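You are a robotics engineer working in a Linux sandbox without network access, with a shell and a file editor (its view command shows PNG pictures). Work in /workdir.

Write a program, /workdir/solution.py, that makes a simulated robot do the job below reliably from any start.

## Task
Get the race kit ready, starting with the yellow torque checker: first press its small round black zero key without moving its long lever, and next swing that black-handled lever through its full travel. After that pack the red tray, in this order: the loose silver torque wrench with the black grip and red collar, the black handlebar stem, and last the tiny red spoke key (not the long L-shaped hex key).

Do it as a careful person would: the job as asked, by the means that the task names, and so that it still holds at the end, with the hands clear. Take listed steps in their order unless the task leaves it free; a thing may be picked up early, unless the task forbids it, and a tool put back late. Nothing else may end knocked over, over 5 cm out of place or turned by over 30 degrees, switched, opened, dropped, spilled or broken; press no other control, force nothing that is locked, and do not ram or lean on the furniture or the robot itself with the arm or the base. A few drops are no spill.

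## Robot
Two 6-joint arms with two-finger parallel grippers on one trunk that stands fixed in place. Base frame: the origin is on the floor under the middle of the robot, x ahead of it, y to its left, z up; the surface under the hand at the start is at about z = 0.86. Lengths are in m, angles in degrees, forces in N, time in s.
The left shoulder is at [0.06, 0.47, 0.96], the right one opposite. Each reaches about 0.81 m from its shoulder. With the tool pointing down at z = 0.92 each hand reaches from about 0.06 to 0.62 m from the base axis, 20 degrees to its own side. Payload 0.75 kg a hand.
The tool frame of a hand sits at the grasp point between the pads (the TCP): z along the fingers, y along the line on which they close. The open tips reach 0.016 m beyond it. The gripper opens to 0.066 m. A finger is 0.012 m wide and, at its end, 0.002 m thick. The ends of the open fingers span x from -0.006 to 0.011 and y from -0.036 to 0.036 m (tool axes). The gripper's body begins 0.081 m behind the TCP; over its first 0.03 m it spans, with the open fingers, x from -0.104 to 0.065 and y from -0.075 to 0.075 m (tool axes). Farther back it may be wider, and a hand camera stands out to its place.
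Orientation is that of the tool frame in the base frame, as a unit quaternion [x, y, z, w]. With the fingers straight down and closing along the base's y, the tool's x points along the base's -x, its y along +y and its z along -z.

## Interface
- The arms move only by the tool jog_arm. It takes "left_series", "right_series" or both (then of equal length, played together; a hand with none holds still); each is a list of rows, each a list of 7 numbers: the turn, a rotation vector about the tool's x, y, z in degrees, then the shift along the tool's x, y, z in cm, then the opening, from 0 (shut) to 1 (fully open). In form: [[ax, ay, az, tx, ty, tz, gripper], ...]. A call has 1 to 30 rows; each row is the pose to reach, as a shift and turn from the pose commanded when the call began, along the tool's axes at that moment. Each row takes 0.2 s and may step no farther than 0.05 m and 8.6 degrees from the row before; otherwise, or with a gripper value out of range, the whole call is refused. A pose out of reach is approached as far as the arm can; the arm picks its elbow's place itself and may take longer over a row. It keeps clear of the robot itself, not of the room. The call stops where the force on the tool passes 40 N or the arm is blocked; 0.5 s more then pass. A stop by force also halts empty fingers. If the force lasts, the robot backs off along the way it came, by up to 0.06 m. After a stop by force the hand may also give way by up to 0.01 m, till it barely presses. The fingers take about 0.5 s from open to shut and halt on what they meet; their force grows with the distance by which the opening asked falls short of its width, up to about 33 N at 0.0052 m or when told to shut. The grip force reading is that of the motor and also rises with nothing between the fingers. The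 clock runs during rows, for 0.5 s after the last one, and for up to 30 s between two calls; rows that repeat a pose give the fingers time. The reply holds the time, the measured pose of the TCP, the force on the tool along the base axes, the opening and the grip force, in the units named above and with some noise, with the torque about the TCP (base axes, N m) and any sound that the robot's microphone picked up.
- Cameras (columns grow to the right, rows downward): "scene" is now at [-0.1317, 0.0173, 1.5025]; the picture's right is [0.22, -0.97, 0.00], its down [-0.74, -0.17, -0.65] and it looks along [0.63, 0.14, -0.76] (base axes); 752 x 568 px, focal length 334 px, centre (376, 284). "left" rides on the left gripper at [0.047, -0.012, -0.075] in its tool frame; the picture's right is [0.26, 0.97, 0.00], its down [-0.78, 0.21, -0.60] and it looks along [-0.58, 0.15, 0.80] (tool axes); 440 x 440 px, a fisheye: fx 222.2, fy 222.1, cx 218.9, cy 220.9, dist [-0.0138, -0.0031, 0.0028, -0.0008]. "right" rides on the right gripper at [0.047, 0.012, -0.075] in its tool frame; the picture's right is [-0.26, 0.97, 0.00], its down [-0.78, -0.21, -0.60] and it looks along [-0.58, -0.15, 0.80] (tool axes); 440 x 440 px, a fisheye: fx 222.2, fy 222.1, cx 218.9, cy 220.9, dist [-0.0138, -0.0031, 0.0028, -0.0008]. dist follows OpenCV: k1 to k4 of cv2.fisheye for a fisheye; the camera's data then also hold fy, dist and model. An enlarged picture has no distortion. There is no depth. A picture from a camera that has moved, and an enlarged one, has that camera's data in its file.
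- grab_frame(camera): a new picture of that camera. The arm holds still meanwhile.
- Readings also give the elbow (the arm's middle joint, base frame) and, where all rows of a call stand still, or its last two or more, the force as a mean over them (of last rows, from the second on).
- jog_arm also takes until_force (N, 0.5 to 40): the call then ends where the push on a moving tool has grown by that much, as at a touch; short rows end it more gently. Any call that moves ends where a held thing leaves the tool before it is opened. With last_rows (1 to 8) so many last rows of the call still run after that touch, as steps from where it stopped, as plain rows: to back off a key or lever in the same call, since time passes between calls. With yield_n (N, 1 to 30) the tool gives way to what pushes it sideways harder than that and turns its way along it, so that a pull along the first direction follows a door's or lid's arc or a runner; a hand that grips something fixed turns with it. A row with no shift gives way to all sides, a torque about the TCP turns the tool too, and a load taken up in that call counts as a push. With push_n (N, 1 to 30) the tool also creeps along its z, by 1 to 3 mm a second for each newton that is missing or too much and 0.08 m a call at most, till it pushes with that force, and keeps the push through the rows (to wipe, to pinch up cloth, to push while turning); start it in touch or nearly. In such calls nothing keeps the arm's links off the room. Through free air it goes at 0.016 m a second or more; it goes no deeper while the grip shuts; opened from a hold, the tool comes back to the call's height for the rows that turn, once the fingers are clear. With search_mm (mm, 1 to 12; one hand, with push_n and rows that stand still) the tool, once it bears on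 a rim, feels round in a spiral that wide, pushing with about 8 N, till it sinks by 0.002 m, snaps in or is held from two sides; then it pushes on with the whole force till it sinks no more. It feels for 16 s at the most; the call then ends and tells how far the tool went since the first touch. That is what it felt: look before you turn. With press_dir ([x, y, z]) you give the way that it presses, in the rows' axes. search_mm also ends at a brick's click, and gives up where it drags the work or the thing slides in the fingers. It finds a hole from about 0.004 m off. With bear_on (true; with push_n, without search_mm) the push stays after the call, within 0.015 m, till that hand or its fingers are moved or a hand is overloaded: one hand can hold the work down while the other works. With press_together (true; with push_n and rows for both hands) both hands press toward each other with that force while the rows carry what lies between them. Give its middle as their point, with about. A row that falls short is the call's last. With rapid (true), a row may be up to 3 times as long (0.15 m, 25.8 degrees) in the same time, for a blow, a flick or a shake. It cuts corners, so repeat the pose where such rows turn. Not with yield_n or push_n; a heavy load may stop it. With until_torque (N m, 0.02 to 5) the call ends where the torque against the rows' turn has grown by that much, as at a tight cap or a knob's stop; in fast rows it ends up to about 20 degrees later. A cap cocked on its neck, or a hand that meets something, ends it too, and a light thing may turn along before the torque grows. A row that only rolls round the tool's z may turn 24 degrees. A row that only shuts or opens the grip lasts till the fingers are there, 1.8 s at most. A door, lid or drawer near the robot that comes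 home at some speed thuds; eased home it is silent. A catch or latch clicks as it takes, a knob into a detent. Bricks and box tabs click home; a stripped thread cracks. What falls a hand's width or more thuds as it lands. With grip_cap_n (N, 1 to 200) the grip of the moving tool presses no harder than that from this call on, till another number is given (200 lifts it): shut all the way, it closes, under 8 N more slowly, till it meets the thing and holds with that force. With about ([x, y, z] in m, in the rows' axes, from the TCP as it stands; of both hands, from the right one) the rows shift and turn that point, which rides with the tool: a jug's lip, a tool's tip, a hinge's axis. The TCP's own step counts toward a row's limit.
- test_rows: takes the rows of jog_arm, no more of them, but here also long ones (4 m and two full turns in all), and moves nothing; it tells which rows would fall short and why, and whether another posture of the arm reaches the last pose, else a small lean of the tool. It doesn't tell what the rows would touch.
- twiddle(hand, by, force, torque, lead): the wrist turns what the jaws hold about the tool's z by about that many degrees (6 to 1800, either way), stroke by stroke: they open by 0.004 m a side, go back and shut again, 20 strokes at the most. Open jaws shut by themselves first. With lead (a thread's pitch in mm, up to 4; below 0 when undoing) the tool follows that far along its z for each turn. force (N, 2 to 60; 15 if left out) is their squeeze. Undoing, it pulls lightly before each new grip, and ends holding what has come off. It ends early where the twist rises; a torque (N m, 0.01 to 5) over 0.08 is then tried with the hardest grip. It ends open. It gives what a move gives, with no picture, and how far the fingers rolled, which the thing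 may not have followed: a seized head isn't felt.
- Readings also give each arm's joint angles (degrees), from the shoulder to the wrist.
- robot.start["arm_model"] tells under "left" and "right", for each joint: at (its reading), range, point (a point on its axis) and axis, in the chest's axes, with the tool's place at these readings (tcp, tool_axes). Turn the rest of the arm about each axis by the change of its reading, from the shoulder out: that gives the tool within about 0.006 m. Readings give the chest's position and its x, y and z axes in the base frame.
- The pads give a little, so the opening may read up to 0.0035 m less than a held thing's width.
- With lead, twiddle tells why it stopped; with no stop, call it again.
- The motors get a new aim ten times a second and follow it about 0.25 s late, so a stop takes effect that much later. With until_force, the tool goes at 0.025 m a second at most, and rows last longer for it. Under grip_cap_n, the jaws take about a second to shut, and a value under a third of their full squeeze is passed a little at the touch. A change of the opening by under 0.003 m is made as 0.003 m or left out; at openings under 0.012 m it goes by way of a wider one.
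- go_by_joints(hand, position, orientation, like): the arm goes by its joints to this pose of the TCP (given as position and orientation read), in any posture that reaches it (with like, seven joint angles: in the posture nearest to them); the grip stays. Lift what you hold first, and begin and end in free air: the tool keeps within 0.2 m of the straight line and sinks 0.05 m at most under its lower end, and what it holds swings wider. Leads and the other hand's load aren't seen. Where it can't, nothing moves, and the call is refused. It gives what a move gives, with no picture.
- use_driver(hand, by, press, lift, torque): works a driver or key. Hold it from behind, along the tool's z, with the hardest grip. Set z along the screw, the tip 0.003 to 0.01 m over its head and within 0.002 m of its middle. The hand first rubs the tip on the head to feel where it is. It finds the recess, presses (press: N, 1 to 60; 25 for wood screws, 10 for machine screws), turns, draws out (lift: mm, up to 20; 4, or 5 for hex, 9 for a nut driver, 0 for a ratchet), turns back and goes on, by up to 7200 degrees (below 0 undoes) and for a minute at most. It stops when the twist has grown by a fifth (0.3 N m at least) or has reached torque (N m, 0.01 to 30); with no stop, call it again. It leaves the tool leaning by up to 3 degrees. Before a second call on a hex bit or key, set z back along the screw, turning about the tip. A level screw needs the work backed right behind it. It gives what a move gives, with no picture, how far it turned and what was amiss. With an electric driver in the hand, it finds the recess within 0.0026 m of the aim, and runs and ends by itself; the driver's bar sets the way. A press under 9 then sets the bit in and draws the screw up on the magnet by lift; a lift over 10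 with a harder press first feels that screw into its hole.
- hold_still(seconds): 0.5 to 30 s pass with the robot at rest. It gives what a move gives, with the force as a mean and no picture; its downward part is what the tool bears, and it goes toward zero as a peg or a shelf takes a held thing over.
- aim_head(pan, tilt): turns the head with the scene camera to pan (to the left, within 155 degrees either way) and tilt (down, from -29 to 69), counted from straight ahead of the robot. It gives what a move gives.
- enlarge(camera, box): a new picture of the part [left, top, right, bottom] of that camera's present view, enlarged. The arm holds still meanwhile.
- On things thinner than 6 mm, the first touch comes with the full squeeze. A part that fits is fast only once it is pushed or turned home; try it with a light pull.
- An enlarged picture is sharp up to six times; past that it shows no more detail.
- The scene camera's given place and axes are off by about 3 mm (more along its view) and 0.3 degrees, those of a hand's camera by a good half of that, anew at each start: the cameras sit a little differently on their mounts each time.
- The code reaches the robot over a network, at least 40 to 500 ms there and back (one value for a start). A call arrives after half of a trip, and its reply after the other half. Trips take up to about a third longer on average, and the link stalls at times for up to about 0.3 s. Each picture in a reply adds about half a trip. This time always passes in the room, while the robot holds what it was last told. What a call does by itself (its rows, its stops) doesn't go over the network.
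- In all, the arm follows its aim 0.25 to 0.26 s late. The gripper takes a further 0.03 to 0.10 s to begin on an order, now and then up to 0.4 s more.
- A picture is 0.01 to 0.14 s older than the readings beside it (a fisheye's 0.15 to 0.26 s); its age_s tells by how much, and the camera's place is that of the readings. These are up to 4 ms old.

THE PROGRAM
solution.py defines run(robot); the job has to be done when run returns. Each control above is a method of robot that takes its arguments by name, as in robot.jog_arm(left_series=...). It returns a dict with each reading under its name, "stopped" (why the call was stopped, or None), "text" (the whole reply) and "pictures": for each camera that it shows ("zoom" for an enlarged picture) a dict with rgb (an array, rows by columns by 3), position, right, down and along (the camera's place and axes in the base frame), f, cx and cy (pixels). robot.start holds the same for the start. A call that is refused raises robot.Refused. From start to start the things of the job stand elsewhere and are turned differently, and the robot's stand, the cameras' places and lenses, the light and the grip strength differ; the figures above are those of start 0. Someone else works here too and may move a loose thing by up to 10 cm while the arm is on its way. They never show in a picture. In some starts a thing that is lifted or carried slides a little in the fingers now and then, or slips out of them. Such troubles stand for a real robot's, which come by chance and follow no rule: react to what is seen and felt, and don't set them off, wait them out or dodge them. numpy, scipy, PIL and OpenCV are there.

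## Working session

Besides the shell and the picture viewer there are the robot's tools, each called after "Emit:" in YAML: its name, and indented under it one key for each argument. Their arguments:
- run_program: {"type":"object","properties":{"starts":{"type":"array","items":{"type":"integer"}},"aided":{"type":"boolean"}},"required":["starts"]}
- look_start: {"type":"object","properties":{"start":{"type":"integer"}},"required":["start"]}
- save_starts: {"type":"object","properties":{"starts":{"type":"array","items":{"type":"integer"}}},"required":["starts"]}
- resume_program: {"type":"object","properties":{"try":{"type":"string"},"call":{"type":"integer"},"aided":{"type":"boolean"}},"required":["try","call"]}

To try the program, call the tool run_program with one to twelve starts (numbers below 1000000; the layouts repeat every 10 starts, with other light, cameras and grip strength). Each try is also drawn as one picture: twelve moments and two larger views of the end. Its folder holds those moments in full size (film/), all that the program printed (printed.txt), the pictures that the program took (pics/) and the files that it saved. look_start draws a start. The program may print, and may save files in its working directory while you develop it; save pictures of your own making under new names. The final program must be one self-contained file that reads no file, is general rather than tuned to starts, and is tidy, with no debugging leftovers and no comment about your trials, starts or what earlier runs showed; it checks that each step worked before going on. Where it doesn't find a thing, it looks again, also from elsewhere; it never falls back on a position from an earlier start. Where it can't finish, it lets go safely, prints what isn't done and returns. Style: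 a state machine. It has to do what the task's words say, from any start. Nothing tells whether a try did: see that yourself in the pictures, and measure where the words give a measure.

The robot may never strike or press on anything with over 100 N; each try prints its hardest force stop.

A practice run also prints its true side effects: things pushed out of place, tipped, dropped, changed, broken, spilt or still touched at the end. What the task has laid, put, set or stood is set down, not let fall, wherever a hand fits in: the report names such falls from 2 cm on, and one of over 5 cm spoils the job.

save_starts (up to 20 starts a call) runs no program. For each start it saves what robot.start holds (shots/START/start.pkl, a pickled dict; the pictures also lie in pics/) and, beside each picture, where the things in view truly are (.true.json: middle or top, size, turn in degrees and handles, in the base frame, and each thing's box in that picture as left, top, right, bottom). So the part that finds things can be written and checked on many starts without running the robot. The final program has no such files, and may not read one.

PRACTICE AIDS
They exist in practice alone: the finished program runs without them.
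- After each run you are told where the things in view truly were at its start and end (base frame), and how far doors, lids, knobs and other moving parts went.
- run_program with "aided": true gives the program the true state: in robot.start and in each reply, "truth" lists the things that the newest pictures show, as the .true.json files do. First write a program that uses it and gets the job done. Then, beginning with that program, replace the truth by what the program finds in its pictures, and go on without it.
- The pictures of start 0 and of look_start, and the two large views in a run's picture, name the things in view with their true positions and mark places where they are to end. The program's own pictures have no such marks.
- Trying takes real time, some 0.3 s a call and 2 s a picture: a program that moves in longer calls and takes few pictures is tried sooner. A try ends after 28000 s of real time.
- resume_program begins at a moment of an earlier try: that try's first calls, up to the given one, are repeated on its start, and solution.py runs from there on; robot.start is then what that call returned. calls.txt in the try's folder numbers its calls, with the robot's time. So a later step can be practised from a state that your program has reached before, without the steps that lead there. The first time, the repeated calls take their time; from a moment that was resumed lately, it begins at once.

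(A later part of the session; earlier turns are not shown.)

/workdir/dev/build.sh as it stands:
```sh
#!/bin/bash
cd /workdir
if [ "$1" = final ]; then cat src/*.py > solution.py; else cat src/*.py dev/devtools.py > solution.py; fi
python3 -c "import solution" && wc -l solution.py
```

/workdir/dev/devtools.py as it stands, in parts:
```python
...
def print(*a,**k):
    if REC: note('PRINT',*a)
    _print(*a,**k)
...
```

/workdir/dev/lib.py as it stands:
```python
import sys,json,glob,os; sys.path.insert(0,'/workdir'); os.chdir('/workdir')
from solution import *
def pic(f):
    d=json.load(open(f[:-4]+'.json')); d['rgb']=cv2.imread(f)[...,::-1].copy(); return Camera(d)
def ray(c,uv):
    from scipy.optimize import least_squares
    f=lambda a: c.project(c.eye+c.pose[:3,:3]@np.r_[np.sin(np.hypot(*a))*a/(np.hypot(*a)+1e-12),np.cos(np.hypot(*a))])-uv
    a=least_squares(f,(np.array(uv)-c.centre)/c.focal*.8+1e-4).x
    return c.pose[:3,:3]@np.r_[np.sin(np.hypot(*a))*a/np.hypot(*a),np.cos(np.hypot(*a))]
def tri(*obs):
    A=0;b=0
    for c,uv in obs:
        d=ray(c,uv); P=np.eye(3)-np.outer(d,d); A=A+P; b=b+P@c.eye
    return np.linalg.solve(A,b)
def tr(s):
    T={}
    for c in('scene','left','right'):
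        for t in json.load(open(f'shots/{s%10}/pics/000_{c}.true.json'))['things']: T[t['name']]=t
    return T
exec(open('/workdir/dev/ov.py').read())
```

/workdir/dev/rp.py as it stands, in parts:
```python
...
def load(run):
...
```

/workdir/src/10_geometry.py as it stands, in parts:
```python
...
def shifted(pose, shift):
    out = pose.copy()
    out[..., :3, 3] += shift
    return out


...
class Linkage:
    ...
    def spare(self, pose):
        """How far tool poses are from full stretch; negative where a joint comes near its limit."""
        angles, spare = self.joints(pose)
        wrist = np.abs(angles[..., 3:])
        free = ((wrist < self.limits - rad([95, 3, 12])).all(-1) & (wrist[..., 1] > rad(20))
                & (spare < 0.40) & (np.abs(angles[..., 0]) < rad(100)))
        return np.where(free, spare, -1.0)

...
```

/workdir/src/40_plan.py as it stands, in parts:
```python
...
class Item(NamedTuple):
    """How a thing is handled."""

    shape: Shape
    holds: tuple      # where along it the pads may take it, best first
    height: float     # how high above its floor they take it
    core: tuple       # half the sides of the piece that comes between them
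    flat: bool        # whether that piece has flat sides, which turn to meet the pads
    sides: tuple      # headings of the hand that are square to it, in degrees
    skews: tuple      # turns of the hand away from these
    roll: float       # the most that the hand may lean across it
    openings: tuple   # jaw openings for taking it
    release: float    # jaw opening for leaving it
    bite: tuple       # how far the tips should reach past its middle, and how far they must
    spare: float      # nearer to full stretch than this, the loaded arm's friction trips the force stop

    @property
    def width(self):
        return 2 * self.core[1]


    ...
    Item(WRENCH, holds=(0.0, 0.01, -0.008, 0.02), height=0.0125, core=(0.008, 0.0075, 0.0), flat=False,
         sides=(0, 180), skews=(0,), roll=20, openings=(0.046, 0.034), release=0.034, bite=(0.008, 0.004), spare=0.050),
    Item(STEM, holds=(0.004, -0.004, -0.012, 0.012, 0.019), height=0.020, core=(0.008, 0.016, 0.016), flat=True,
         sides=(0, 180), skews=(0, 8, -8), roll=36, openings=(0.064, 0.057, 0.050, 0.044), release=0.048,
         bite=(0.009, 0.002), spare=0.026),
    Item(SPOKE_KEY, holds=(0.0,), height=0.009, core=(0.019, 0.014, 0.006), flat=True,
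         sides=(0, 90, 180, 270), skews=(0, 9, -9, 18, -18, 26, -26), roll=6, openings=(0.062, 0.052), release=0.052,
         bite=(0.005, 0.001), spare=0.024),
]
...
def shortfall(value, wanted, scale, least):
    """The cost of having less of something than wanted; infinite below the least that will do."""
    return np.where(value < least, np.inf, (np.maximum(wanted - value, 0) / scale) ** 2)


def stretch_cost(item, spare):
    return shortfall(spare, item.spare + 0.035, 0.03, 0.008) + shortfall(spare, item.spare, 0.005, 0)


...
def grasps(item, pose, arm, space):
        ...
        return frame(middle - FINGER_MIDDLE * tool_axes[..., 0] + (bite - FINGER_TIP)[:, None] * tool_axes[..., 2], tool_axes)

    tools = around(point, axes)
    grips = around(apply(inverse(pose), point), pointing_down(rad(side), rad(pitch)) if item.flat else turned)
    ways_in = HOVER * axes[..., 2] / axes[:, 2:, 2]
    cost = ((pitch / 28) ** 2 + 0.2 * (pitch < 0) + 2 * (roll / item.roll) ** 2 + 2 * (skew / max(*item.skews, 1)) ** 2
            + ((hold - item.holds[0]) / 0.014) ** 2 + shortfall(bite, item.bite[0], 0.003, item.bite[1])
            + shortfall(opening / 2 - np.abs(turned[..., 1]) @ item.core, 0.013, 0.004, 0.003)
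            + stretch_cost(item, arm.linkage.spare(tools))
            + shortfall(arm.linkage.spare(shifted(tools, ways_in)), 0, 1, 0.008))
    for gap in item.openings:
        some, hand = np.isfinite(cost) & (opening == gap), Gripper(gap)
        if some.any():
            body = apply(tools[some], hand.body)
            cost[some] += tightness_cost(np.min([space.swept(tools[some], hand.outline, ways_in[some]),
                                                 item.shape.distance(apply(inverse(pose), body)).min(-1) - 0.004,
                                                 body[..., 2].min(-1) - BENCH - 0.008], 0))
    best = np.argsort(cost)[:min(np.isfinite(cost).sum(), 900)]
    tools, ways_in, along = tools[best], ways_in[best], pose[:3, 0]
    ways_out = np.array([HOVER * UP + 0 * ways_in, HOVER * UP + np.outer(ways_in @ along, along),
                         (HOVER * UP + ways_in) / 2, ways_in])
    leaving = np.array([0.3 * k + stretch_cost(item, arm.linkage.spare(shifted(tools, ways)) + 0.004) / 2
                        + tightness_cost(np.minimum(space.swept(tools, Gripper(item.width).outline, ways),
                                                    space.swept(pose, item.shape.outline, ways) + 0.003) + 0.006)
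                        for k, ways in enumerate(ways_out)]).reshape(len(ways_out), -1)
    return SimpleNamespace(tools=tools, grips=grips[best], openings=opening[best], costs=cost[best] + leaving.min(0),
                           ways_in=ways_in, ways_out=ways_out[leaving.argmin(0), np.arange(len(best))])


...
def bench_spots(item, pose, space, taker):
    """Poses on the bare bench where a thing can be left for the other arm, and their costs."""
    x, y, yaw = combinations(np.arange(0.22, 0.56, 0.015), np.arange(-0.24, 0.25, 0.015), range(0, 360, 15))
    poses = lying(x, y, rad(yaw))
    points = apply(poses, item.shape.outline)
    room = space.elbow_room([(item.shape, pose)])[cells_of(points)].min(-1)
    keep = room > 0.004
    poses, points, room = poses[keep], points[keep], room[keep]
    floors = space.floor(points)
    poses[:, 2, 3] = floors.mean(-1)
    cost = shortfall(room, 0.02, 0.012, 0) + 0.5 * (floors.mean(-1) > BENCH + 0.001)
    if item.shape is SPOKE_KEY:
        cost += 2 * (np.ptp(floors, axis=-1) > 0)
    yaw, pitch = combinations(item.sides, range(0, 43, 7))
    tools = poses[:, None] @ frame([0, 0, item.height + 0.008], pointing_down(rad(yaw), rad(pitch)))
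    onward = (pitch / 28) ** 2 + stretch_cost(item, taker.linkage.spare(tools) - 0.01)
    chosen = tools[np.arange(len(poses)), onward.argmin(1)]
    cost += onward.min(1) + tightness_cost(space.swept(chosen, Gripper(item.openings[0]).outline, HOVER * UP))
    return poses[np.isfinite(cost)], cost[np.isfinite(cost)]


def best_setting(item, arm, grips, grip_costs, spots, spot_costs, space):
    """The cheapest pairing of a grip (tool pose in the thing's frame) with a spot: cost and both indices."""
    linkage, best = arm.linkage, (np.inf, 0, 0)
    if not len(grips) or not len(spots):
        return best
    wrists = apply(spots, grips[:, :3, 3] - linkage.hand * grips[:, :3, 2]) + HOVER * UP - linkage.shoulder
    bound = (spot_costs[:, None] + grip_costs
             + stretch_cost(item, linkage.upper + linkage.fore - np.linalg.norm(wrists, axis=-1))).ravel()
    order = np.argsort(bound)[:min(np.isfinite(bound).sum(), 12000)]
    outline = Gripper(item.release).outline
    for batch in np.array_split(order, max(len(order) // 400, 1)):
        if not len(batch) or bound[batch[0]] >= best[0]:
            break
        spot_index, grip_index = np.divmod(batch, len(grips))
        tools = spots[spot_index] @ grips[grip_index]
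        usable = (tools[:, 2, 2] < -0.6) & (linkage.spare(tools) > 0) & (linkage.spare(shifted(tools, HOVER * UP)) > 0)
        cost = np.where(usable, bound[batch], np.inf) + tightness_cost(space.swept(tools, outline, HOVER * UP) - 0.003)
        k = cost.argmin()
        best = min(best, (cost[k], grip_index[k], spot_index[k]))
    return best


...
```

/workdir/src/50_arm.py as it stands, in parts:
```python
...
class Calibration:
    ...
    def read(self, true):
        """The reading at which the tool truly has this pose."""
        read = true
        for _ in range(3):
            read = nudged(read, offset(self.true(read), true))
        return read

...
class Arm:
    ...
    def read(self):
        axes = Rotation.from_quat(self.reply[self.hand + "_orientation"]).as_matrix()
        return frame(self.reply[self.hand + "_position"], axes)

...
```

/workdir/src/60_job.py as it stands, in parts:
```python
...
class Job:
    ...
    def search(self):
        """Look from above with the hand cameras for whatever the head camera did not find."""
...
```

```bash
cd /workdir; cat src/20_camera.py; cat dev/p1.py dev/replay.py dev/fd.py
```

```text
# ---------------------------------------------------------------- pictures and the bench map

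GRID_ORIGIN = np.array([0.12, -0.62])
GRID_SIZE = (700, 1240)
CELL = 0.001


class Camera:
    """A picture together with the lens and the pose it was taken from."""

    def __init__(self, picture):
        self.rgb = picture["rgb"]
        u, _, vt = np.linalg.svd(np.array([picture["right"], picture["down"], picture["along"]], float).T)
        self.pose = frame(picture["position"], u @ vt)
        self.focal = np.array([picture["f"], picture.get("fy", picture["f"])])
        self.centre = np.array([picture["cx"], picture["cy"]])
        self.fisheye = picture["dist"] if picture.get("model") == "fisheye" else None

    @property
    def eye(self):
        return self.pose[:3, 3]

    def project(self, points):
        local = (np.asarray(points, float) - self.eye) @ self.pose[:3, :3]
        if self.fisheye is None:
            scale = 1 / np.maximum(local[..., 2], 1e-6)
        else:
            aside = np.maximum(np.hypot(local[..., 0], local[..., 1]), 1e-9)
            angle = np.arctan2(aside, local[..., 2])
            scale = angle * np.polyval(np.r_[self.fisheye[::-1], 1], angle * angle) / aside
        return local[..., :2] * scale[..., None] * self.focal + self.centre

    def sample(self, layers, points):
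        """The values of picture-sized layers where a grid of points appears."""
        pixels = np.clip(self.project(points), -9, 9999).astype(np.float32)
        return [cv2.remap(layer, pixels, None, cv2.INTER_LINEAR) for layer in layers]


def grid_points(rows=slice(None), columns=slice(None)):
    x, y = (GRID_ORIGIN[k] + CELL * np.arange(GRID_SIZE[k])[part] for k, part in enumerate((rows, columns)))
    return np.stack(np.broadcast_arrays(x[:, None], y[None, :], BENCH), -1)


def blur(layer, sigma):
    return cv2.GaussianBlur(layer, (0, 0), sigma)


def square(size):
    return np.ones((size, size), np.uint8)


def tints(rgb):
    """Log ratios of red to green and of green to blue, and log brightness."""
    level = np.log(blur(rgb.astype(np.float32), 0.8) + 6)
    return level[..., 0] - level[..., 1], level[..., 1] - level[..., 2], level.mean(-1)


def flat_layers(rgb):
    """Log brightness of a picture and its masks of bare wood and of cloth."""
    warm, yellow, light = tints(rgb)
    wood = (warm > 0.17) & (warm < 0.56) & (yellow > 0.22) & (yellow < 0.78)
    lit = wood & (light > 3.9)
    wood &= light > (np.median(light[lit]) if lit.any() else 4.6) - 0.75
    cloth = (warm < -0.2) & (yellow < -0.2) & (light > 3.6)
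    masks = [cv2.erode(cv2.morphologyEx(m.astype(np.uint8), cv2.MORPH_CLOSE, square(3)), square(3))
             for m in (wood, cloth)]
    return [np.log(rgb.astype(np.float32) @ np.float32([0.35, 0.45, 0.2]) + 6)] + [m.astype(np.float32) for m in masks]


def grain(light, masks):
    """The fine texture inside each mask at unit contrast, and how far it can be trusted."""
    texture, trust = np.zeros_like(light), np.zeros_like(light)
    for mask in masks:
        mask = cv2.erode(mask.astype(np.uint8), square(3)).astype(np.float32)
        if mask.sum() < 200:
            continue

        def mean(layer, sigma):
            return blur(layer * mask, sigma) / (blur(mask, sigma) + 1e-4)

        fine = mean(light, 1.3) - mean(light, 5)
        fine -= mean(fine, 5)
        contrast = np.sqrt(mean(np.minimum(fine * fine, 0.04 ** 2), 12) + 0.003 ** 2)
        weight = np.clip((blur(mask, 2.5) - 0.55) / 0.35, 0, 1) * mask
        texture += 2.5 * np.tanh(fine / contrast / 2.5) * weight
        trust += weight
    return texture, trust


def drift(points, eye, pivot):
    """How many cells the bench points seen by a camera move per unit nudge of it about a pivot."""
    rays = points - eye
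    flat = np.zeros(points.shape[:-1] + (2, 3))
    flat[..., 0, 0] = flat[..., 1, 1] = 1
    flat[..., 2] = -rays[..., :2] / rays[..., 2:]
    return np.concatenate([flat, np.cross((points - pivot)[..., None, :], flat)], -1) / CELL


class GrainMap:
    """The grain of the bench top as the head camera sees it. Matching a hand camera's picture
    against it tells where that hand truly is, in the same frame as the things on the bench."""

    PATCH = 32

    def __init__(self, cameras):
        self.points = grid_points()
        layers = [flat_layers(camera.rgb) for camera in cameras]
        cloth = sum(c.sample(each[2:], self.points)[0] for c, each in zip(cameras, layers)) > 0.5
        self.cloth = cv2.dilate(cloth.astype(np.uint8), square(7)) > 0
        self.points[..., 2] += 0.002 * self.cloth
        self.bare = self.cloth.copy()
        self.texture, self.trust = np.zeros((2,) + GRID_SIZE, np.float32)
        for camera, each in zip(cameras, layers):
            light, wood, cloth = camera.sample(each, self.points)
            texture, trust = grain(light, [wood > 0.95, cloth > 0.95])
            self.bare |= wood > 0.5
            better = trust > self.trust + 0.05
            self.texture[better], self.trust[better] = texture[better], trust[better]

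    def locate(self, camera, tool, free, spread):
        """Refine a guess of the tool pose that a hand camera rides on, given the guess's standard
        deviations. Returns the pose and the information matrix of the match, or None."""
        mount, guess = inverse(tool) @ camera.pose, tool
        light, wood, cloth = flat_layers(camera.rgb)
        layers = [light, wood * free, cloth * free]
        half = int(min(0.3, 0.1 + camera.eye[2] - BENCH) / CELL)
        middle = ((camera.eye[:2] - GRID_ORIGIN) / CELL).astype(int)
        window = tuple(slice(max(m - half, 0), min(m + half, size)) for m, size in zip(middle, GRID_SIZE))
        points, known, known_trust = self.points[window], self.texture[window], self.trust[window]

        def seen_from(pose):
            camera.pose = pose @ mount
            light, wood, cloth = camera.sample(layers, points)
            sharp = ((points - camera.eye) ** 2).sum(-1) / (camera.eye[2] - BENCH) / camera.focal[0] < 0.0028
            return grain(light, [(wood > 0.95) & sharp, (cloth > 0.95) & sharp])

        for share, reach, draws in ((1.0, 45, 60000), (0.3, 12, 3000)) if spread[3] > rad(1) else ((1.0, 15, 6000),):
            change = self._search(*seen_from(tool), window, camera.eye, tool[:3, 3], spread * share, reach, draws)
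            if change is None:
                return None
            tool = nudged(tool, change)
        for _ in range(6):
            texture, trust = seen_from(tool)
            used = (trust > 0.8) & (known_trust > 0.8)
            used[::2] = used[:, ::2] = False
            if used.sum() < 1000:
                return None
            down, across = np.gradient((texture + known) / 2)
            flow = drift(points[used], camera.eye, tool[:3, 3])
            slopes = down[used, None] * flow[:, 0] + across[used, None] * flow[:, 1]
            misfit = (texture - known)[used]
            likeness = blur(texture * known, 8) / (np.sqrt(blur(texture ** 2, 8) * blur(known ** 2, 8)) + 1e-3)
            weighted = slopes * (np.clip(likeness[used], 0.05, 1) ** 2 / (1 + misfit ** 2) / 10)[:, None]
            information = weighted.T @ slopes
            tool = nudged(tool, 1.3 * np.linalg.solve(information + np.diag(1 / spread ** 2),
                                                      weighted.T @ misfit - offset(guess, tool) / spread ** 2))
        if np.corrcoef(texture[used], known[used])[0, 1] < 0.55:
            return None
        return tool, information

    def _search(self, texture, trust, window, eye, pivot, spread, reach, draws):
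        """The nudge that best suits the correlation surfaces of all patches at once."""
        size, known, points = self.PATCH, np.pad(self.texture, reach), self.points[window]
        surfaces, middles = [], []
        for i in range(0, texture.shape[0] - size, size):
            for j in range(0, texture.shape[1] - size, size):
                patch = np.s_[i:i + size, j:j + size]
                if trust[patch].mean() > 0.25:
                    around = known[window[0].start + i:, window[1].start + j:][:size + 2 * reach, :size + 2 * reach]
                    surfaces.append(np.pad(cv2.matchTemplate(around, texture[patch], cv2.TM_CCORR), 1))
                    middles.append(np.tensordot(trust[patch], points[patch], 2) / trust[patch].sum())
        if len(surfaces) < 4:
            return None
        flow = drift(np.array(middles), eye, pivot).reshape(-1, 6).astype(np.float32)
        broad = np.array([cv2.dilate(s, np.ones((3, 5), np.uint8)) for s in surfaces])
        width = 2 * reach + 3
        first = np.arange(len(surfaces)) * width * width

        def score(changes, stack):
            cells = np.clip((changes.astype(np.float32) @ flow.T + reach + 1.5).astype(np.int32), 0, width - 1)
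            return (stack.ravel()[first + cells[:, 0::2] * width + cells[:, 1::2]].sum(1)
                    - 30 * ((changes / spread) ** 2).sum(1))

        random = np.random.default_rng(0)
        changes = random.standard_normal((draws, 6)) * spread
        changes = changes[np.argsort(-score(changes, broad))[:150]]
        stride = np.linalg.cholesky(np.linalg.inv(flow.T @ flow / len(surfaces) / 9 + np.diag(1 / spread ** 2)))
        for k, scale in enumerate((1, 1, 0.7, 0.7, 0.5, 0.5, 0.3, 0.3, 0.2)):
            tries = changes[:, None] + scale * random.standard_normal((len(changes), 30, 6)) @ stride.T
            tries[:, 0] = changes
            scores = score(tries.reshape(-1, 6), broad if k < 3 else np.array(surfaces)).reshape(-1, 30)
            changes = tries[np.arange(len(changes)), scores.argmax(1)]
        return changes[scores.max(1).argmax()]
from lib import *
import pickle,time
class R: pass
def world(L):
    T=tr(L); r=R(); r.start=pickle.load(open(f'shots/{L}/start.pkl','rb')); arms=[Arm(r,h) for h in HANDS]
    pv=T['torque checker lever']['pivot']; P={CHECKER_AT_REST:lying(pv[0],pv[1],0)}
    for sh,n in((TRAY,'red race tray'),(WRENCH,'torque wrench'),(STEM,'stem'),(SPOKE_KEY,'spoke key')):
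        P[sh]=lying(*T[n]['centre'][:2],rad(T[n]['yaw']))
    return arms,P,T
def fake(P,T):
    g=R(); g.points=grid_points(); c=np.array(T['microfibre cloth']['centre']); pv=P[CHECKER_AT_REST][:3,3]
    g.cloth=(np.abs(g.points[...,:2]-c[:2])<.076).all(-1)
    g.bare=(g.points[...,0]>pv[0]-.325)&(g.points[...,0]<pv[0]+.1)&(np.abs(g.points[...,1]-pv[1]+.35)>.01)
    eye=np.array([-.128,0,1.505]); b=g.bare.astype(np.uint8)
    for sh,p in P.items():
        for part in sh.parts:
            rays=apply(p,part.corners)-eye; flat=eye+rays*(BENCH-eye[2])/rays[:,2:]
            cv2.fillConvexPoly(b,cv2.convexHull(np.stack(cells_of(flat)[::-1],-1).astype(np.int32)),0)
    g.bare=b>0; return g,eye
def ang(t):
    z=t[:3,2]; return 'tilt%.0f roll%.0f'%(np.degrees(np.arccos(-z[2])),np.degrees(np.arcsin(t[2,1])))
if __name__=='__main__':
  for L in map(int,sys.argv[1:]):
    arms,P,T=world(L)
    for i,item in enumerate(ITEMS):
        for k in range(3):
            t0=time.time(); g,eye=fake(P,T); sp=Space([(s,p) for s,p in P.items() if s is not item.shape],g,eye)
            pl=plan_move(item,P[item.shape],arms,sp,[])
            if pl is None: print(L,item.shape.name,'NO PLAN'); break
            a=pl.arm; put=pl.goal@pl.grip
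            print(L,item.shape.name[-6:],a.hand[0],'relay' if pl.relay else 'tray ','cost %.1f'%pl.cost,ang(pl.tool),'open %.0f'%(pl.opening*1e3),'spare %.0f/%.0f -> %.0f/%.0f'%tuple(1e3*a.linkage.spare(x) for x in(pl.tool,shifted(pl.tool,pl.way_out),put,shifted(put,HOVER*UP))),
              'room %.0f -> %.0f'%(1e3*sp.swept(pl.tool,Gripper(pl.opening).outline,pl.way_in),1e3*sp.swept(put,Gripper(item.release).outline,HOVER*UP)),'goal',(pl.goal[:2,3]*1e3).round(),'%.0f'%np.degrees(heading(pl.goal)),'out',(pl.way_out[:2]*1e3).round(),'tcp',(pl.grip[:3,3]*1e3).round(),'%.1fs'%(time.time()-t0))
            P[item.shape]=pl.goal
            if not pl.relay: break
"""python3 dev/replay.py RUN: replays a run's own solution offline, dumps every fit call to runs/RUN/fits.pkl"""
import sys,os,glob,pickle,cv2,tempfile,io,contextlib,numpy as np
run=os.path.abspath(glob.glob(f'/workdir/runs/{sys.argv[1]}*')[0])
start,log=pickle.load(open(run+'/log.pkl','rb'))
fs=[f for f in sorted(glob.glob(run+'/pics/*.png'),key=lambda f:int(os.path.basename(f).split('_')[0])) if not os.path.basename(f).startswith('000')]
class Fake:
    class Refused(Exception): pass
    def __init__(s): s.start=start; s.k=0; s.p=0
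    def __getattr__(s,n):
        def f(**k):
            name,_,_,r,_=log[s.k]; s.k+=1; assert name==n,(s.k,name,n)
            if n in('grab_frame','enlarge'):
                for p in r['pictures'].values(): p['rgb']=cv2.imread(fs[s.p])[...,::-1].copy(); p['file']=fs[s.p]
                s.p+=1
            return r
        return f
G={'__name__':'sol'}; exec(open(run+'/solution.py').read(),G)
os.chdir(tempfile.mkdtemp())
init=G['Camera'].__init__
def _wi(c,p): init(c,p); c.file=p.get('file')
G['Camera'].__init__=_wi
out=[]; fit=G['fit']
key=lambda sh: next((k for k in('CHECKER_AT_REST','CHECKER','LEVER','TRAY','WRENCH','STEM','SPOKE_KEY') if G[k] is sh),None)
def _wfit(shape,pose,sights,others,*a):
    r=fit(shape,pose,sights,others,*a); w=G['where'](1)
    if 'find' not in w:
        out.append(dict(where=w,k=len(G['REC'].log),shape=key(shape),pose=pose.copy(),args=a,result=tuple(r),truth=dict(G['REC'].truth),others=[(key(s),p.copy()) for s,p in others],
            sights=[dict(cams=[(c.file,c.pose.copy()) for c in s.cameras],free=np.packbits(s.free[0]>0),way=[([p.corners for p in sh.parts],po) for sh,po in s.in_the_way]) for s in sights]))
    return r
G['fit']=_wfit
with contextlib.redirect_stdout(io.StringIO()) as o: G['run'](Fake())
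pickle.dump(out,open(run+'/fits.pkl','wb')); print(run,len(out),o.getvalue()[-200:])
from lib import *
import pickle, solution as S
def sight_of(d):
    cams=[]
    for f,p in d['cams']:
        c=pic(f); c.pose=p; cams.append(c)
    sh=cams[0].rgb.shape[:2]; free=np.unpackbits(d['free'])[:sh[0]*sh[1]].reshape(sh).astype(np.float32)
    way=[(SimpleNamespace(parts=[SimpleNamespace(colour=ANY,corners=c) for c in cs]),p) for cs,p in d['way']]
    return S.Sight(cams,free if len(cams)==1 else None,way)
def fits(pattern):
    for f in sorted(glob.glob(f'runs/{pattern}/fits.pkl')):
        for d in pickle.load(open(f,'rb')):
            d=SimpleNamespace(**d); d.run=f.split('/')[1]; d.name=d.shape; d.shape=getattr(S,d.shape); d.others=[(getattr(S,k),p) for k,p in d.others]; yield d
```

```bash
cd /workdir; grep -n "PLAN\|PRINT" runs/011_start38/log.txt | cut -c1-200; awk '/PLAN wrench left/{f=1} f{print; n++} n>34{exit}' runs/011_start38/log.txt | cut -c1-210
```

```text
84:#80 PLAN wrench right relay cost 10.3 tilt0 roll0 open 46 spare 225/195 -> 134/110 room 45 goal [370. -135.] 120 tcp [-2. 0. 19.]
135:#124 PLAN wrench left tray cost 7.0 tilt36 roll0 open 46 spare 53/62 -> 205/182 room 16 goal [401. 151.] 89 tcp [16. -0. 24.]
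193:#172 PLAN stem left tray cost 3.9 tilt33 roll8 open 64 spare 36/59 -> 216/191 room 11 goal [384. 308.] 65 tcp [6. -0. 26.]
201:PRINT grasp: the fingers do not get round the stem
215:#186 PLAN stem left tray cost 3.3 tilt21 roll-8 open 64 spare 36/39 -> 211/183 room 11 goal [390. 340.] -100 tcp [8. 0. 25.]
268:#231 PLAN spoke key right relay cost 4.4 tilt12 roll0 open 62 spare 85/63 -> 81/59 room 11 goal [325. 15.] -105 tcp [1. -0. 21.]
320:#276 PLAN spoke key left tray cost 0.0 tilt4 roll0 open 62 spare 75/54 -> 179/151 room 45 goal [367. 213.] 5 tcp [-1. 0. 20.]
375:PRINT The race kit is ready.
#124 PLAN wrench left tray cost 7.0 tilt36 roll0 open 46 spare 53/62 -> 205/182 room 16 goal [401. 151.] 89 tcp [16. -0. 24.]
#125 t204 approach/grip l n4 pos [217.7 499.8 1121.2] lag [0.2 0.4 -0.5] F [-1.4 -0.9 0.2] gap 45.9 spare 214 
#126 t210 approach/go l n23 pos [334.2 -71.2 958.7] err [-2.7 1.7 -0.9] lag [-1.3 4.7 -6.9] F [-9.4 18.3 -1.4] gap 45.9 spare 84 
#128 look matched shift [-1.1 -0.9 0.1] [-0.1 0.1 0.]
#128 fit wrench [371.4 -135.9 860.9] yaw 119.5 tilt 0.0 q0.79 v1.00 moved [0.1 -2.1 0.] [0. 0. 0.] truth err [2.4 1.1 -2.6] yaw 120.0 tilt 1
#129 t213 grasp/descend/move l n2 pos [342.5 -80.9 951.2] err [1.6 1. 2.6] lag [-3. 3.1 -5.] F [-8.3 14.1 0.5] gap 45.9 spare 80 
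#130 t214 grasp/descend/move l n1 pos [342. -86.1 939.6] err [-1.5 0.4 -1.7] lag [-1. 5.2 -6.8] F [-10.4 20.1 -1.4] gap 45.9 spare 77 
#131 t215 grasp/descend/move l n2 pos [349.8 -94.2 930.6] err [2.2 -0.4 1.] lag [-2.3 2.8 -6.2] F [-11.2 21.9 -1.6] gap 45.9 spare 70 
#132 t216 grasp/descend/move l n1 pos [348.2 -98.4 922.5] err [-2.1 0.3 0.5] lag [-0.7 4.9 -5.9] F [-9.6 18.7 -0.2] gap 45.9 spare 70 
#134 look matched shift [-0.2 -0.3 0.1] [-0. 0. 0.]
#134 fit wrench [371.3 -135.8 860.9] yaw 119.5 tilt 0.0 q0.78 v0.90 moved [0. -2. 0.] [0. 0. 0.] truth err [2.3 1.2 -2.6] yaw 120.0 tilt 1
#135 t220 grasp/descend/move l n2 pos [355.8 -103.4 912.1] err [2.3 0.9 -0.8] lag [-1.7 3.4 -6.8] F [-12.5 23.1 -1.1] gap 45.9 spare 65 
#136 t221 grasp/descend/move l n2 pos [356. -112.9 901.5] err [-1.3 -1.7 -0.6] lag [0.7 3.4 -7.6] F [-12.1 23.1 -0.9] gap 45.9 spare 58 
#137 t222 grasp/descend/move l n2 pos [362. -115.9 891.6] err [0.9 1.9 0.1] lag [-2.1 3.2 -7.7] F [-13.1 23.2 0.1] gap 45.9 spare 53 
#138 t223 grasp/descend/move l n1 pos [361.6 -120. 889.9] err [-0.6 -0.3 1.3] lag [1.1 4.8 -6.7] F [-11.8 25.1 -1.] gap 45.9 spare 51 
#139 t224 grasp/descend/move l n1 pos [364.3 -120.9 886.6] err [1.5 -0.1 -0.2] lag [-1.1 2.8 -7.] F [-13.5 25.2 -0.8] gap 45.9 spare 49 
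#140 t225 grasp/descend/move l n1 pos [363.7 -122.6 884.2] err [0. -0.4 -0.3] lag [2.3 4.1 -7.4] F [-13.3 26.6 -1.4] gap 45.9 spare 48 
#141 t226 grasp/ease l n1 pos [363.9 -122.5 884.5] lag [-1.6 2.8 -14.4] F [-3.5 3.9 0.3] gap 45.9 spare 48 
#142 t228 grasp/grip l n4 pos [364.8 -123.2 885.5] lag [-0.6 2.1 -13.5] F [4.3 -10. 2.8] gap 15.3 spare 48 
#143 t230 grasp/move l n7 pos [356.3 -107.4 887.9] err [6.1 -8.9 -71.6] lag [7.4 -6.3 -91.9] F [0.4 -1.6 0.] gap 15.6 spare 55 STOP stopped in row 6 (left hand): the force on the tool passed its limit at 40 N (
#145 look NO MATCH shift [0. 0. 0.] [0. 0. 0.]
#146 fit red tray [385.9 152.4 860.] yaw 91.4 tilt 0.0 q0.96 v0.37 moved [0.6 1.7 0.] [0. 0. -0.4] truth err [3.9 4.4 0.] yaw 92.0 tilt 0
#146 fit wrench [362. -117.8 865.9] yaw 119.5 tilt 2.1 q0.72 v0.61 moved [-0.7 1.2 3.2] [-0.8 -0.5 0.] truth err [1.3 2.8 0.4] yaw 120.0 tilt 1
#146 goal (array([401., 151.]), '89') held [2.3 0. 24.8] true in hand [-6.1 -2.5 15.9]
#147 t235 carry/go l n13 pos [335.9 -80.5 892.8] err [-65.6 -244.1 -67.8] lag [-63.2 -241.5 -68.8] F [-10.8 20.9 -3.9] gap 15.3 spare 65 STOP stopped in row 4 (left hand): the force on the tool passed its limit
#148 t240 carry/go l n21 pos [399.4 161.6 942.2] err [-2.1 -1.9 -18.4] lag [-0.9 -4.1 -13.8] F [18.1 -10.7 -5.5] gap 15.3 spare 185 
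#150 look NO MATCH shift [0. 0. 0.] [0. 0. 0.]
#151 fit red tray [428.3 284.7 860.] yaw 79.8 tilt 0.0 q0.98 v0.66 moved [43. 134. 0.] [0. 0. -12.1] truth err [4.3 4.7 0.] yaw 80.0 tilt 0
#151 fit wrench [398.5 148. 923.2] yaw 88.9 tilt 9.6 q0.67 v0.68 moved [0. -1.2 2.5] [-9. 0.2 0.1] truth err [2.7 4.1 1.6] yaw 89.0 tilt 11
#151 goal (array([444., 282.]), '77') held [-0.1 0. 23.5] true in hand [-8. -2.6 16.]
#152 t246 carry/go l n7 pos [447.1 291.3 963.6] err [0.7 -0.7 3.5] lag [-0. -4.3 4.5] F [1.1 -1.4 1.1] gap 15.3 spare 154 
#154 look matched shift [-0. -0.3 0.4] [-0. -0.1 -0.1]
#155 fit red tray [428.3 285.5 860.] yaw 79.6 tilt 0.0 q0.98 v0.83 moved [0. 0.9 0.] [0. 0. -0.2] truth err [4.3 5.5 0.] yaw 80.0 tilt 0
#155 fit wrench [445.1 281.6 941.9] yaw 77.3 tilt 1.8 q0.66 v0.64 moved [0.1 0.5 -0.3] [-0.6 0.1 -0.] truth err [4. 5. 1.4] yaw 77.0 tilt 3
#155 goal (array([444., 282.]), '77') held [0.5 -0. 23.5] true in hand [-9.3 -2.8 16.]
```

```bash
cd /workdir; grep -n "swing" runs/011_start33/log.txt | cut -c1-220; grep -n "fit lever" runs/011_start33/log.txt | cut -c1-200
```

```text
38:#40 t78 swing_lever/go r n14 pos [514.8 -310. 992.8] err [-0.2 0.5 -6.2] lag [0.2 1.9 -11.1] F [16.5 4.2 -0.4] gap 0.0 spare 197 
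39:#41 t80 swing_lever/grip r n4 pos [514.6 -311.2 993.] lag [0. 0.7 -10.9] F [7.2 0.8 -2.6] gap 66.0 spare 198 
41:#44 t84 swing_lever/move r n4 pos [531.4 -290.2 969.4] err [-1.3 2.1 1.2] lag [-4.2 -1.2 0.] F [-12.7 -5.4 -0.1] gap 66.0 spare 186 
42:#45 t85 swing_lever/move r n2 pos [541.2 -283.6 952.9] err [-0.5 -0.4 0.2] lag [-4.4 -1.6 -0.1] F [-13.6 -4.6 0.2] gap 66.0 spare 184 
43:#46 t86 swing_lever/move r n1 pos [546. -278.5 945.7] err [-0.1 0.2 0.7] lag [-4.4 -1.4 0.4] F [-14. -4.7 0.8] gap 66.0 spare 180 
44:#47 t88 swing_lever/grip r n4 pos [545. -277.4 943.4] lag [-5.4 -0.3 -1.9] F [-16.8 -6.5 2.9] gap 23.2 spare 180 
45:#48 t89 swing_lever/draw r n4 pos [532.7 -277.2 943.6] err [2.3 1. -1.] lag [-0.1 1.6 -13.6] F [18.9 4.9 -3.4] gap 23.2 spare 195 {'lever': 2.9}
46:#49 t91 swing_lever/draw r n4 pos [520. -276. 943.8] err [1.6 -1.3 1.6] lag [1.5 0.5 -11.3] F [20.3 5.2 -3.3] gap 23.2 spare 210 {'lever': 6.1}
47:#50 t92 swing_lever/draw r n4 pos [508. -274. 944.] err [2. -1.5 1.6] lag [3.5 -0.9 -9.] F [22.6 5.2 -3.3] gap 23.2 spare 223 {'lever': 9.0}
48:#51 t94 swing_lever/draw r n4 pos [496.2 -272.1 944.] err [2. -2.6 1.3] lag [5.5 -3.4 -7.1] F [24.4 5.8 -3.4] gap 23.2 spare 235 {'lever': 11.9}
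49:#52 t95 swing_lever/draw r n4 pos [484.1 -268.8 944.1] err [1.3 -2.2 1.4] lag [6.7 -5.5 -5.1] F [24.6 4.2 -2.4] gap 23.2 spare 246 {'lever': 14.9}
50:#53 t97 swing_lever/draw r n4 pos [473.8 -265.6 944.4] err [2.9 -3. 1.3] lag [9.6 -8.4 -3.3] F [24.5 1.3 -4.5] gap 23.2 spare 253 {'lever': 17.6}
51:#54 t98 swing_lever/draw r n4 pos [462.6 -261.5 944.6] err [1.7 -2.4 2.] lag [11.3 -10.6 -0.9] F [25.1 -0.5 -1.1] gap 23.2 spare 258 {'lever': 20.5}
52:#55 t100 swing_lever/draw r n4 pos [451.4 -256.8 944.3] err [1.5 -2.3 0.2] lag [12.7 -12.8 -0.3] F [25.8 -2.6 -0.6] gap 23.5 spare 262 {'lever': 23.5}
53:#56 t102 swing_lever/draw r n4 pos [441. -251.8 944.3] err [1.9 -2.6 0.2] lag [14.6 -15.3 0.3] F [25.2 -6.1 0.] gap 23.5 spare 264 {'lever': 26.3}
55:#58 t104 swing_lever/draw r n4 pos [435.7 -249.2 944.3] err [-0.4 -1.2 -0.] lag [12.5 -18.1 0.5] F [19.6 -12.7 -0.1] gap 23.5 spare 264 {'lever': 27.7}
57:#60 t105 swing_lever/draw r n4 pos [429.9 -246.2 944.3] err [-0.1 0.4 0.] lag [14.6 -15.4 0.6] F [28.1 -4.7 -0.6] gap 23.5 spare 264 thud {'lever': 29.3}
59:#62 t107 swing_lever/draw r n4 pos [429.8 -246. 944.] err [1.4 -2.9 -0.] lag [13.9 -20.6 9.5] F [11.1 -23.1 4.8] gap 23.7 spare 263 {'lever': 29.4}
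61:#64 t109 swing_lever/draw r n4 pos [440. -251.7 944.5] err [-3.1 4.5 -1.4] lag [10.7 -12.4 -2.4] F [24.2 3.6 0.1] gap 23.5 spare 263 {'lever': 26.5}
62:#65 t111 swing_lever/draw r n4 pos [455.1 -258.4 944.1] err [-1. -2.4 -0.5] lag [7.9 -16.2 6.9] F [1.2 -14.7 3.3] gap 23.2 spare 259 {'lever': 22.6}
63:#66 t112 swing_lever/draw r n4 pos [467.7 -263.3 944.2] err [-1.9 3.4 -1.2] lag [5.9 -12.7 5.4] F [0. -11. 1.9] gap 23.2 spare 255 {'lever': 19.2}
64:#67 t114 swing_lever/draw r n4 pos [481.1 -267.6 944.2] err [-1.8 2.6 -0.8] lag [4.1 -10. 4.4] F [-2.8 -8.2 0.3] gap 23.2 spare 247 {'lever': 15.8}
65:#68 t116 swing_lever/draw r n4 pos [495.8 -271.2 944.1] err [-1. 2.1 -0.3] lag [3.1 -7.7 3.8] F [-4.9 -8.2 -0.1] gap 23.2 spare 237 {'lever': 12.1}
66:#69 t117 swing_lever/draw r n4 pos [510. -273.9 943.9] err [-1.7 2.1 -0.1] lag [1.4 -5.5 3.3] F [-8.4 -6.9 0.8] gap 23.2 spare 226 {'lever': 8.6}
67:#70 t119 swing_lever/draw r n4 pos [524.7 -275.9 943.6] err [-1.6 1.6 -0.7] lag [-0.2 -3.8 2.2] F [-9.7 -3.5 -0.6] gap 23.2 spare 211 {'lever': 4.9}
68:#71 t120 swing_lever/draw r n4 pos [539.9 -276.8 943.2] err [-1.2 0.9 -0.1] lag [-1.3 -2.8 1.6] F [-13.9 -3.9 0.] gap 23.2 spare 194 {'lever': 1.2}
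69:#72 t122 swing_lever/draw r n4 pos [544.8 -276.8 942.9] err [-1.3 0.9 -0.3] lag [-2.7 -1.8 1.1] F [-16.4 -5.1 0.] gap 23.2 spare 187 
70:#73 t125 swing_lever/grip r n4 pos [544.6 -276.7 943.] lag [-2.9 -1.7 1.2] F [-3.7 -0.9 -2.3] gap 65.8 spare 187 
71:#74 t127 swing_lever/move r n6 pos [513.1 -306.3 997.2] err [1.6 1.1 0.7] lag [1.7 1.6 -9.8] F [15.2 4.5 -1.8] gap 65.8 spare 202 
54:#57 fit lever [546.2 -40.6 860.] yaw -26.1 tilt 0.0 q0.84 v0.77 moved [0. 0. 0.] [0. 0. 0.4] 
56:#59 fit lever [546.2 -40.6 860.] yaw -27.6 tilt 0.0 q0.83 v0.75 moved [0. 0. 0.] [0. 0. 0.4] 
58:#61 fit lever [546.2 -40.6 860.] yaw -29.5 tilt 0.0 q0.84 v0.73 moved [0. 0. 0.] [0. 0. 0.] 
60:#63 fit lever [546.2 -40.6 860.] yaw -29.5 tilt 0.0 q0.83 v0.72 moved [0. 0. 0.] [0. 0. 0.] 
```

```bash
cd /workdir; python3 - <<'E'
import pickle,glob,re
for f in sorted(glob.glob('runs/011*/log.pkl')):
    st,log=pickle.load(open(f,'rb'))
    t=[t for t in st['truth'] if 'lever' in t['name']]
    print(f[5:16],t[0] if t and f.endswith(('33/log.pkl','21/log.pkl')) else '')
    L=[l for l in open(f.replace('.pkl','.txt')) if 'swing_lever/draw' in l]
    v=[(float(re.search(r"'lever': ([\d.]+)",l).group(1)) if "'lever'" in l else 0,l) for l in L]
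    k=max(range(len(v)),key=lambda i:v[i][0])
    for a,l in v[max(k-2,0):k+1]: print('   ',re.sub(r'.*? err','err',l).strip()[:150])
E
```

```text
011_start21 {'name': 'torque checker lever', 'centre': [0.535, -0.168, 0.945], 'handles': [[0.535, -0.24, 0.946]], 'moves': 'turns', 'axis': [0.0, 0.0, -1.0], 'pivot': [0.535, -0.04, 0.922], 'now': 0.0, 'shut_open': [0.0, 30.0]}
    err [2.1 2.4 -0.] lag [16. -14.8 -1.3] F [32.2 -1.5 -2.7] gap 24.3 spare 269 thud {'lever': 29.0}
    err [0.2 -3.4 0.9] lag [14.1 -20.7 8.3] F [11. -22.3 3.3] gap 24.3 spare 268 {'lever': 29.3}
    err [0.8 2.2 -1.3] lag [17.1 -15.9 -1.7] F [30.9 -0.9 -5.] gap 24.3 spare 268 {'lever': 30.0}
011_start22 
    err [0.5 -2.7 -0.] lag [14.4 -22.3 -2.4] F [19.3 -12.3 -4.3] gap 23.8 spare 228 {'lever': 27.6}
    err [0. 0.1 1.7] lag [16.8 -20.1 1.1] F [27.4 -5.9 -0.8] gap 23.8 spare 231 thud {'lever': 29.1}
    err [0.5 -1.7 0.1] lag [14.8 -24.1 5.7] F [8.9 -22.1 1.6] gap 23.8 spare 229 {'lever': 29.9}
011_start33 {'name': 'torque checker lever', 'centre': [0.535, -0.168, 0.945], 'handles': [[0.535, -0.24, 0.946]], 'moves': 'turns', 'axis': [0.0, 0.0, -1.0], 'pivot': [0.535, -0.04, 0.922], 'now': 0.0, 'shut_open': [0.0, 30.0]}
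    err [-0.4 -1.2 -0.] lag [12.5 -18.1 0.5] F [19.6 -12.7 -0.1] gap 23.5 spare 264 {'lever': 27.7}
    err [-0.1 0.4 0.] lag [14.6 -15.4 0.6] F [28.1 -4.7 -0.6] gap 23.5 spare 264 thud {'lever': 29.3}
    err [1.4 -2.9 -0.] lag [13.9 -20.6 9.5] F [11.1 -23.1 4.8] gap 23.7 spare 263 {'lever': 29.4}
011_start34 
    err [0.5 -2.3 0.1] lag [13.4 -16.2 -2.2] F [26. -4.8 -0.2] gap 24.5 spare 267 {'lever': 26.9}
    err [0.3 -2. 0.] lag [11. -20.6 -0.1] F [10.4 -20.9 -0.1] gap 24.5 spare 266 {'lever': 28.1}
    err [2.2 1.6 0.3] lag [15.8 -16.5 -3.1] F [33.5 -0.3 -0.6] gap 24.5 spare 267 thud {'lever': 29.4}
011_start36 
    err [-0.4 -2.1 0.3] lag [11.2 -21.3 1.7] F [8.9 -19.9 -0.1] gap 23.1 spare 266 {'lever': 28.0}
    err [2.6 1.4 -0.1] lag [16.2 -17.4 -3.8] F [33.1 0.4 0.] gap 23.1 spare 266 thud {'lever': 29.1}
    err [0.8 -4. -0.2] lag [14.8 -23.7 4.9] F [7.9 -25.8 0.6] gap 23.4 spare 265 {'lever': 29.3}
011_start37 
    err [1.1 -2.9 0.5] lag [10.5 -21.4 -0.4] F [10.9 -19.9 -0.3] gap 24.9 spare 264 {'lever': 28.1}
    err [1.9 1.6 -0.2] lag [15. -17.4 -6.5] F [33.1 -2.4 -0.5] gap 24.9 spare 264 thud {'lever': 29.3}
    err [1.2 -4.2 0.5] lag [13.7 -24. 2.5] F [11.8 -24.2 0.3] gap 25.1 spare 263 {'lever': 30.0}
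011_start38 
    err [1.8 -3.2 0.2] lag [13.7 -18.5 -2.7] F [28.7 -7.5 0.1] gap 23.7 spare 257 {'lever': 28.0}
    err [0.1 -1.8 -0.2] lag [13.8 -20.3 -2.8] F [32.9 -6.6 0.] gap 24.0 spare 258 thud {'lever': 29.3}
    err [0.2 -2.6 0.3] lag [10.9 -24.8 -2.7] F [15.2 -20.7 -1.1] gap 24.0 spare 258 {'lever': 30.0}
011_start39 
    err [0.7 -2.3 0.4] lag [12.9 -16.5 -2.9] F [25.9 -6. 0.8] gap 24.2 spare 271 {'lever': 26.3}
    err [-0.9 -1.1 -0.6] lag [9.2 -20.1 -5.4] F [11.2 -18.7 -2.4] gap 24.2 spare 271 {'lever': 27.9}
    err [1.6 1.6 1.5] lag [13.6 -15.9 -2.6] F [29.9 -4.1 0.1] gap 24.4 spare 272 thud {'lever': 29.2}
```

```bash
cd /workdir; cp -r src dev/src_ctx4; python3 - <<'E'
import re
def sub(f,a,b,n=1):
    s=open(f).read(); assert s.count(a)>=1,(f,a); assert n==0 or s.count(a)==n,(f,a,s.count(a)); open(f,'w').write(s.replace(a,b))
P='src/40_plan.py'
sub(P,"""    spare: float      # nearer to full stretch than this, the loaded arm's friction trips the force stop
""","""    spare: tuple      # reach to keep in hand when taking and leaving it, or joint friction trips the force stop
    weight: float     # how much it adds to the arm's droop
""")
sub(P,"release=0.034, bite=(0.008, 0.004), spare=0.050),","release=0.034, bite=(0.008, 0.004),\n         spare=(0.066, 0.032), weight=1.1),")
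sub(P,"bite=(0.009, 0.002), spare=0.026),","bite=(0.009, 0.002), spare=(0.026, 0.026), weight=0.3),")
sub(P,"bite=(0.005, 0.001), spare=0.024),","bite=(0.005, 0.001), spare=(0.024, 0.024), weight=0.0),")
sub(P,"""def stretch_cost(item, spare):
    return shortfall(spare, item.spare + 0.035, 0.03, 0.008) + shortfall(spare, item.spare, 0.005, 0)
""","""def stretch_cost(spare, wanted):
    return shortfall(spare, wanted + 0.035, 0.03, 0.008) + shortfall(spare, wanted, 0.005, 0)
""")
sub(P,"stretch_cost(item, arm.linkage.spare(tools))","stretch_cost(arm.linkage.spare(tools), item.spare[0])")
sub(P,"stretch_cost(item, arm.linkage.spare(shifted(tools, ways)) + 0.004) / 2","stretch_cost(arm.linkage.spare(shifted(tools, ways)) + 0.004, item.spare[0]) / 2")
sub(P,"stretch_cost(item, taker.linkage.spare(tools) - 0.01)","stretch_cost(taker.linkage.spare(tools) - 0.01, item.spare[0])")
sub(P,"stretch_cost(item, linkage.upper + linkage.fore - np.linalg.norm(wrists, axis=-1))","stretch_cost(linkage.upper + linkage.fore - np.linalg.norm(wrists, axis=-1), item.spare[1])")
E
dev/build.sh; cd dev; python3 p1.py 0 1 2 3 4 5 6 7 8 9 | grep -v "stem\|ke key" | cut -c1-170
```

```text
1696 solution.py
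0 wrench r relay cost 6.0 tilt0 roll0 open 46 spare 166/140 -> 127/103 room 44 -> 45 goal [280. -60.] 90 out [0. 0.] tcp [-2.  0. 20.] 1.8s
0 wrench l tray  cost 3.1 tilt24 roll0 open 46 spare 97/76 -> 274/242 room 45 -> 19 goal [360. 248.] -177 out [0. 0.] tcp [ 2. -0. 23.] 1.7s
1 wrench r relay cost 6.0 tilt0 roll0 open 46 spare 173/147 -> 127/103 room 34 -> 45 goal [280. -60.] -90 out [0. 0.] tcp [ 2.  0. 20.] 2.0s
1 wrench l tray  cost 3.1 tilt24 roll0 open 46 spare 97/76 -> 147/124 room 45 -> 19 goal [360. 248.] 177 out [0. 0.] tcp [-2.  0. 23.] 1.8s
2 wrench r relay cost 6.6 tilt0 roll0 open 46 spare 191/164 -> 104/81 room 45 -> 45 goal [325. -60.] 90 out [0. 0.] tcp [-2.  0. 20.] 1.8s
2 wrench l tray  cost 3.7 tilt32 roll0 open 46 spare 101/82 -> 261/233 room 44 -> 16 goal [410. 248.] -177 out [0. 0.] tcp [ 4. -0. 23.] 1.5s
3 wrench r relay cost 6.0 tilt0 roll0 open 46 spare 219/190 -> 127/103 room 45 -> 45 goal [280. -60.] 90 out [0. 0.] tcp [-2.  0. 20.] 2.1s
3 wrench l tray  cost 3.1 tilt24 roll0 open 46 spare 97/76 -> 149/126 room 45 -> 17 goal [360. 248.] 0 out [0. 0.] tcp [ 2. -0. 23.] 1.8s
4 wrench r relay cost 6.0 tilt0 roll0 open 46 spare 255/223 -> 124/100 room 45 -> 45 goal [280. -60.] -90 out [0. 0.] tcp [-2.  0. 20.] 1.8s
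4 wrench l tray  cost 3.1 tilt24 roll0 open 46 spare 97/76 -> 274/243 room 45 -> 19 goal [360. 248.] 3 out [0. 0.] tcp [-2.  0. 23.] 1.6s
5 wrench r relay cost 6.4 tilt0 roll0 open 46 spare 222/193 -> 149/123 room 45 -> 45 goal [280. -90.] -90 out [0. 0.] tcp [-2.  0. 20.] 1.4s
5 wrench l tray  cost 3.3 tilt32 roll0 open 46 spare 96/77 -> 111/92 room 41 -> 18 goal [376. 209.] 88 out [0. 0.] tcp [-4.  0. 23.] 1.6s
6 wrench r relay cost 6.0 tilt0 roll0 open 46 spare 162/136 -> 123/99 room 44 -> 45 goal [280. -60.] 90 out [0. 0.] tcp [ 2.  0. 20.] 1.8s
6 wrench l tray  cost 3.1 tilt24 roll0 open 46 spare 97/76 -> 274/243 room 45 -> 19 goal [360. 248.] -177 out [0. 0.] tcp [ 2. -0. 23.] 1.8s
7 wrench r relay cost 6.1 tilt0 roll0 open 46 spare 195/167 -> 123/99 room 17 -> 45 goal [280. -60.] -90 out [0. 0.] tcp [-2.  0. 20.] 1.8s
7 wrench l tray  cost 3.1 tilt24 roll0 open 46 spare 97/76 -> 277/245 room 45 -> 17 goal [360. 248.] 0 out [0. 0.] tcp [-2.  0. 23.] 1.7s
8 wrench r tray  cost 15.6 tilt32 roll0 open 46 spare 272/245 -> 38/21 room 45 -> 12 goal [334. 136.] 89 out [0. 0.] tcp [-11.   0.  22.] 1.9s
9 wrench r relay cost 5.5 tilt0 roll0 open 46 spare 197/169 -> 101/78 room 45 -> 45 goal [280. -30.] 90 out [0. 0.] tcp [-2.  0. 20.] 1.7s
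9 wrench l tray  cost 2.3 tilt16 roll0 open 46 spare 97/75 -> 204/176 room 45 -> 20 goal [344. 289.] 1 out [0. 0.] tcp [ 1. -0. 23.] 1.7s
```

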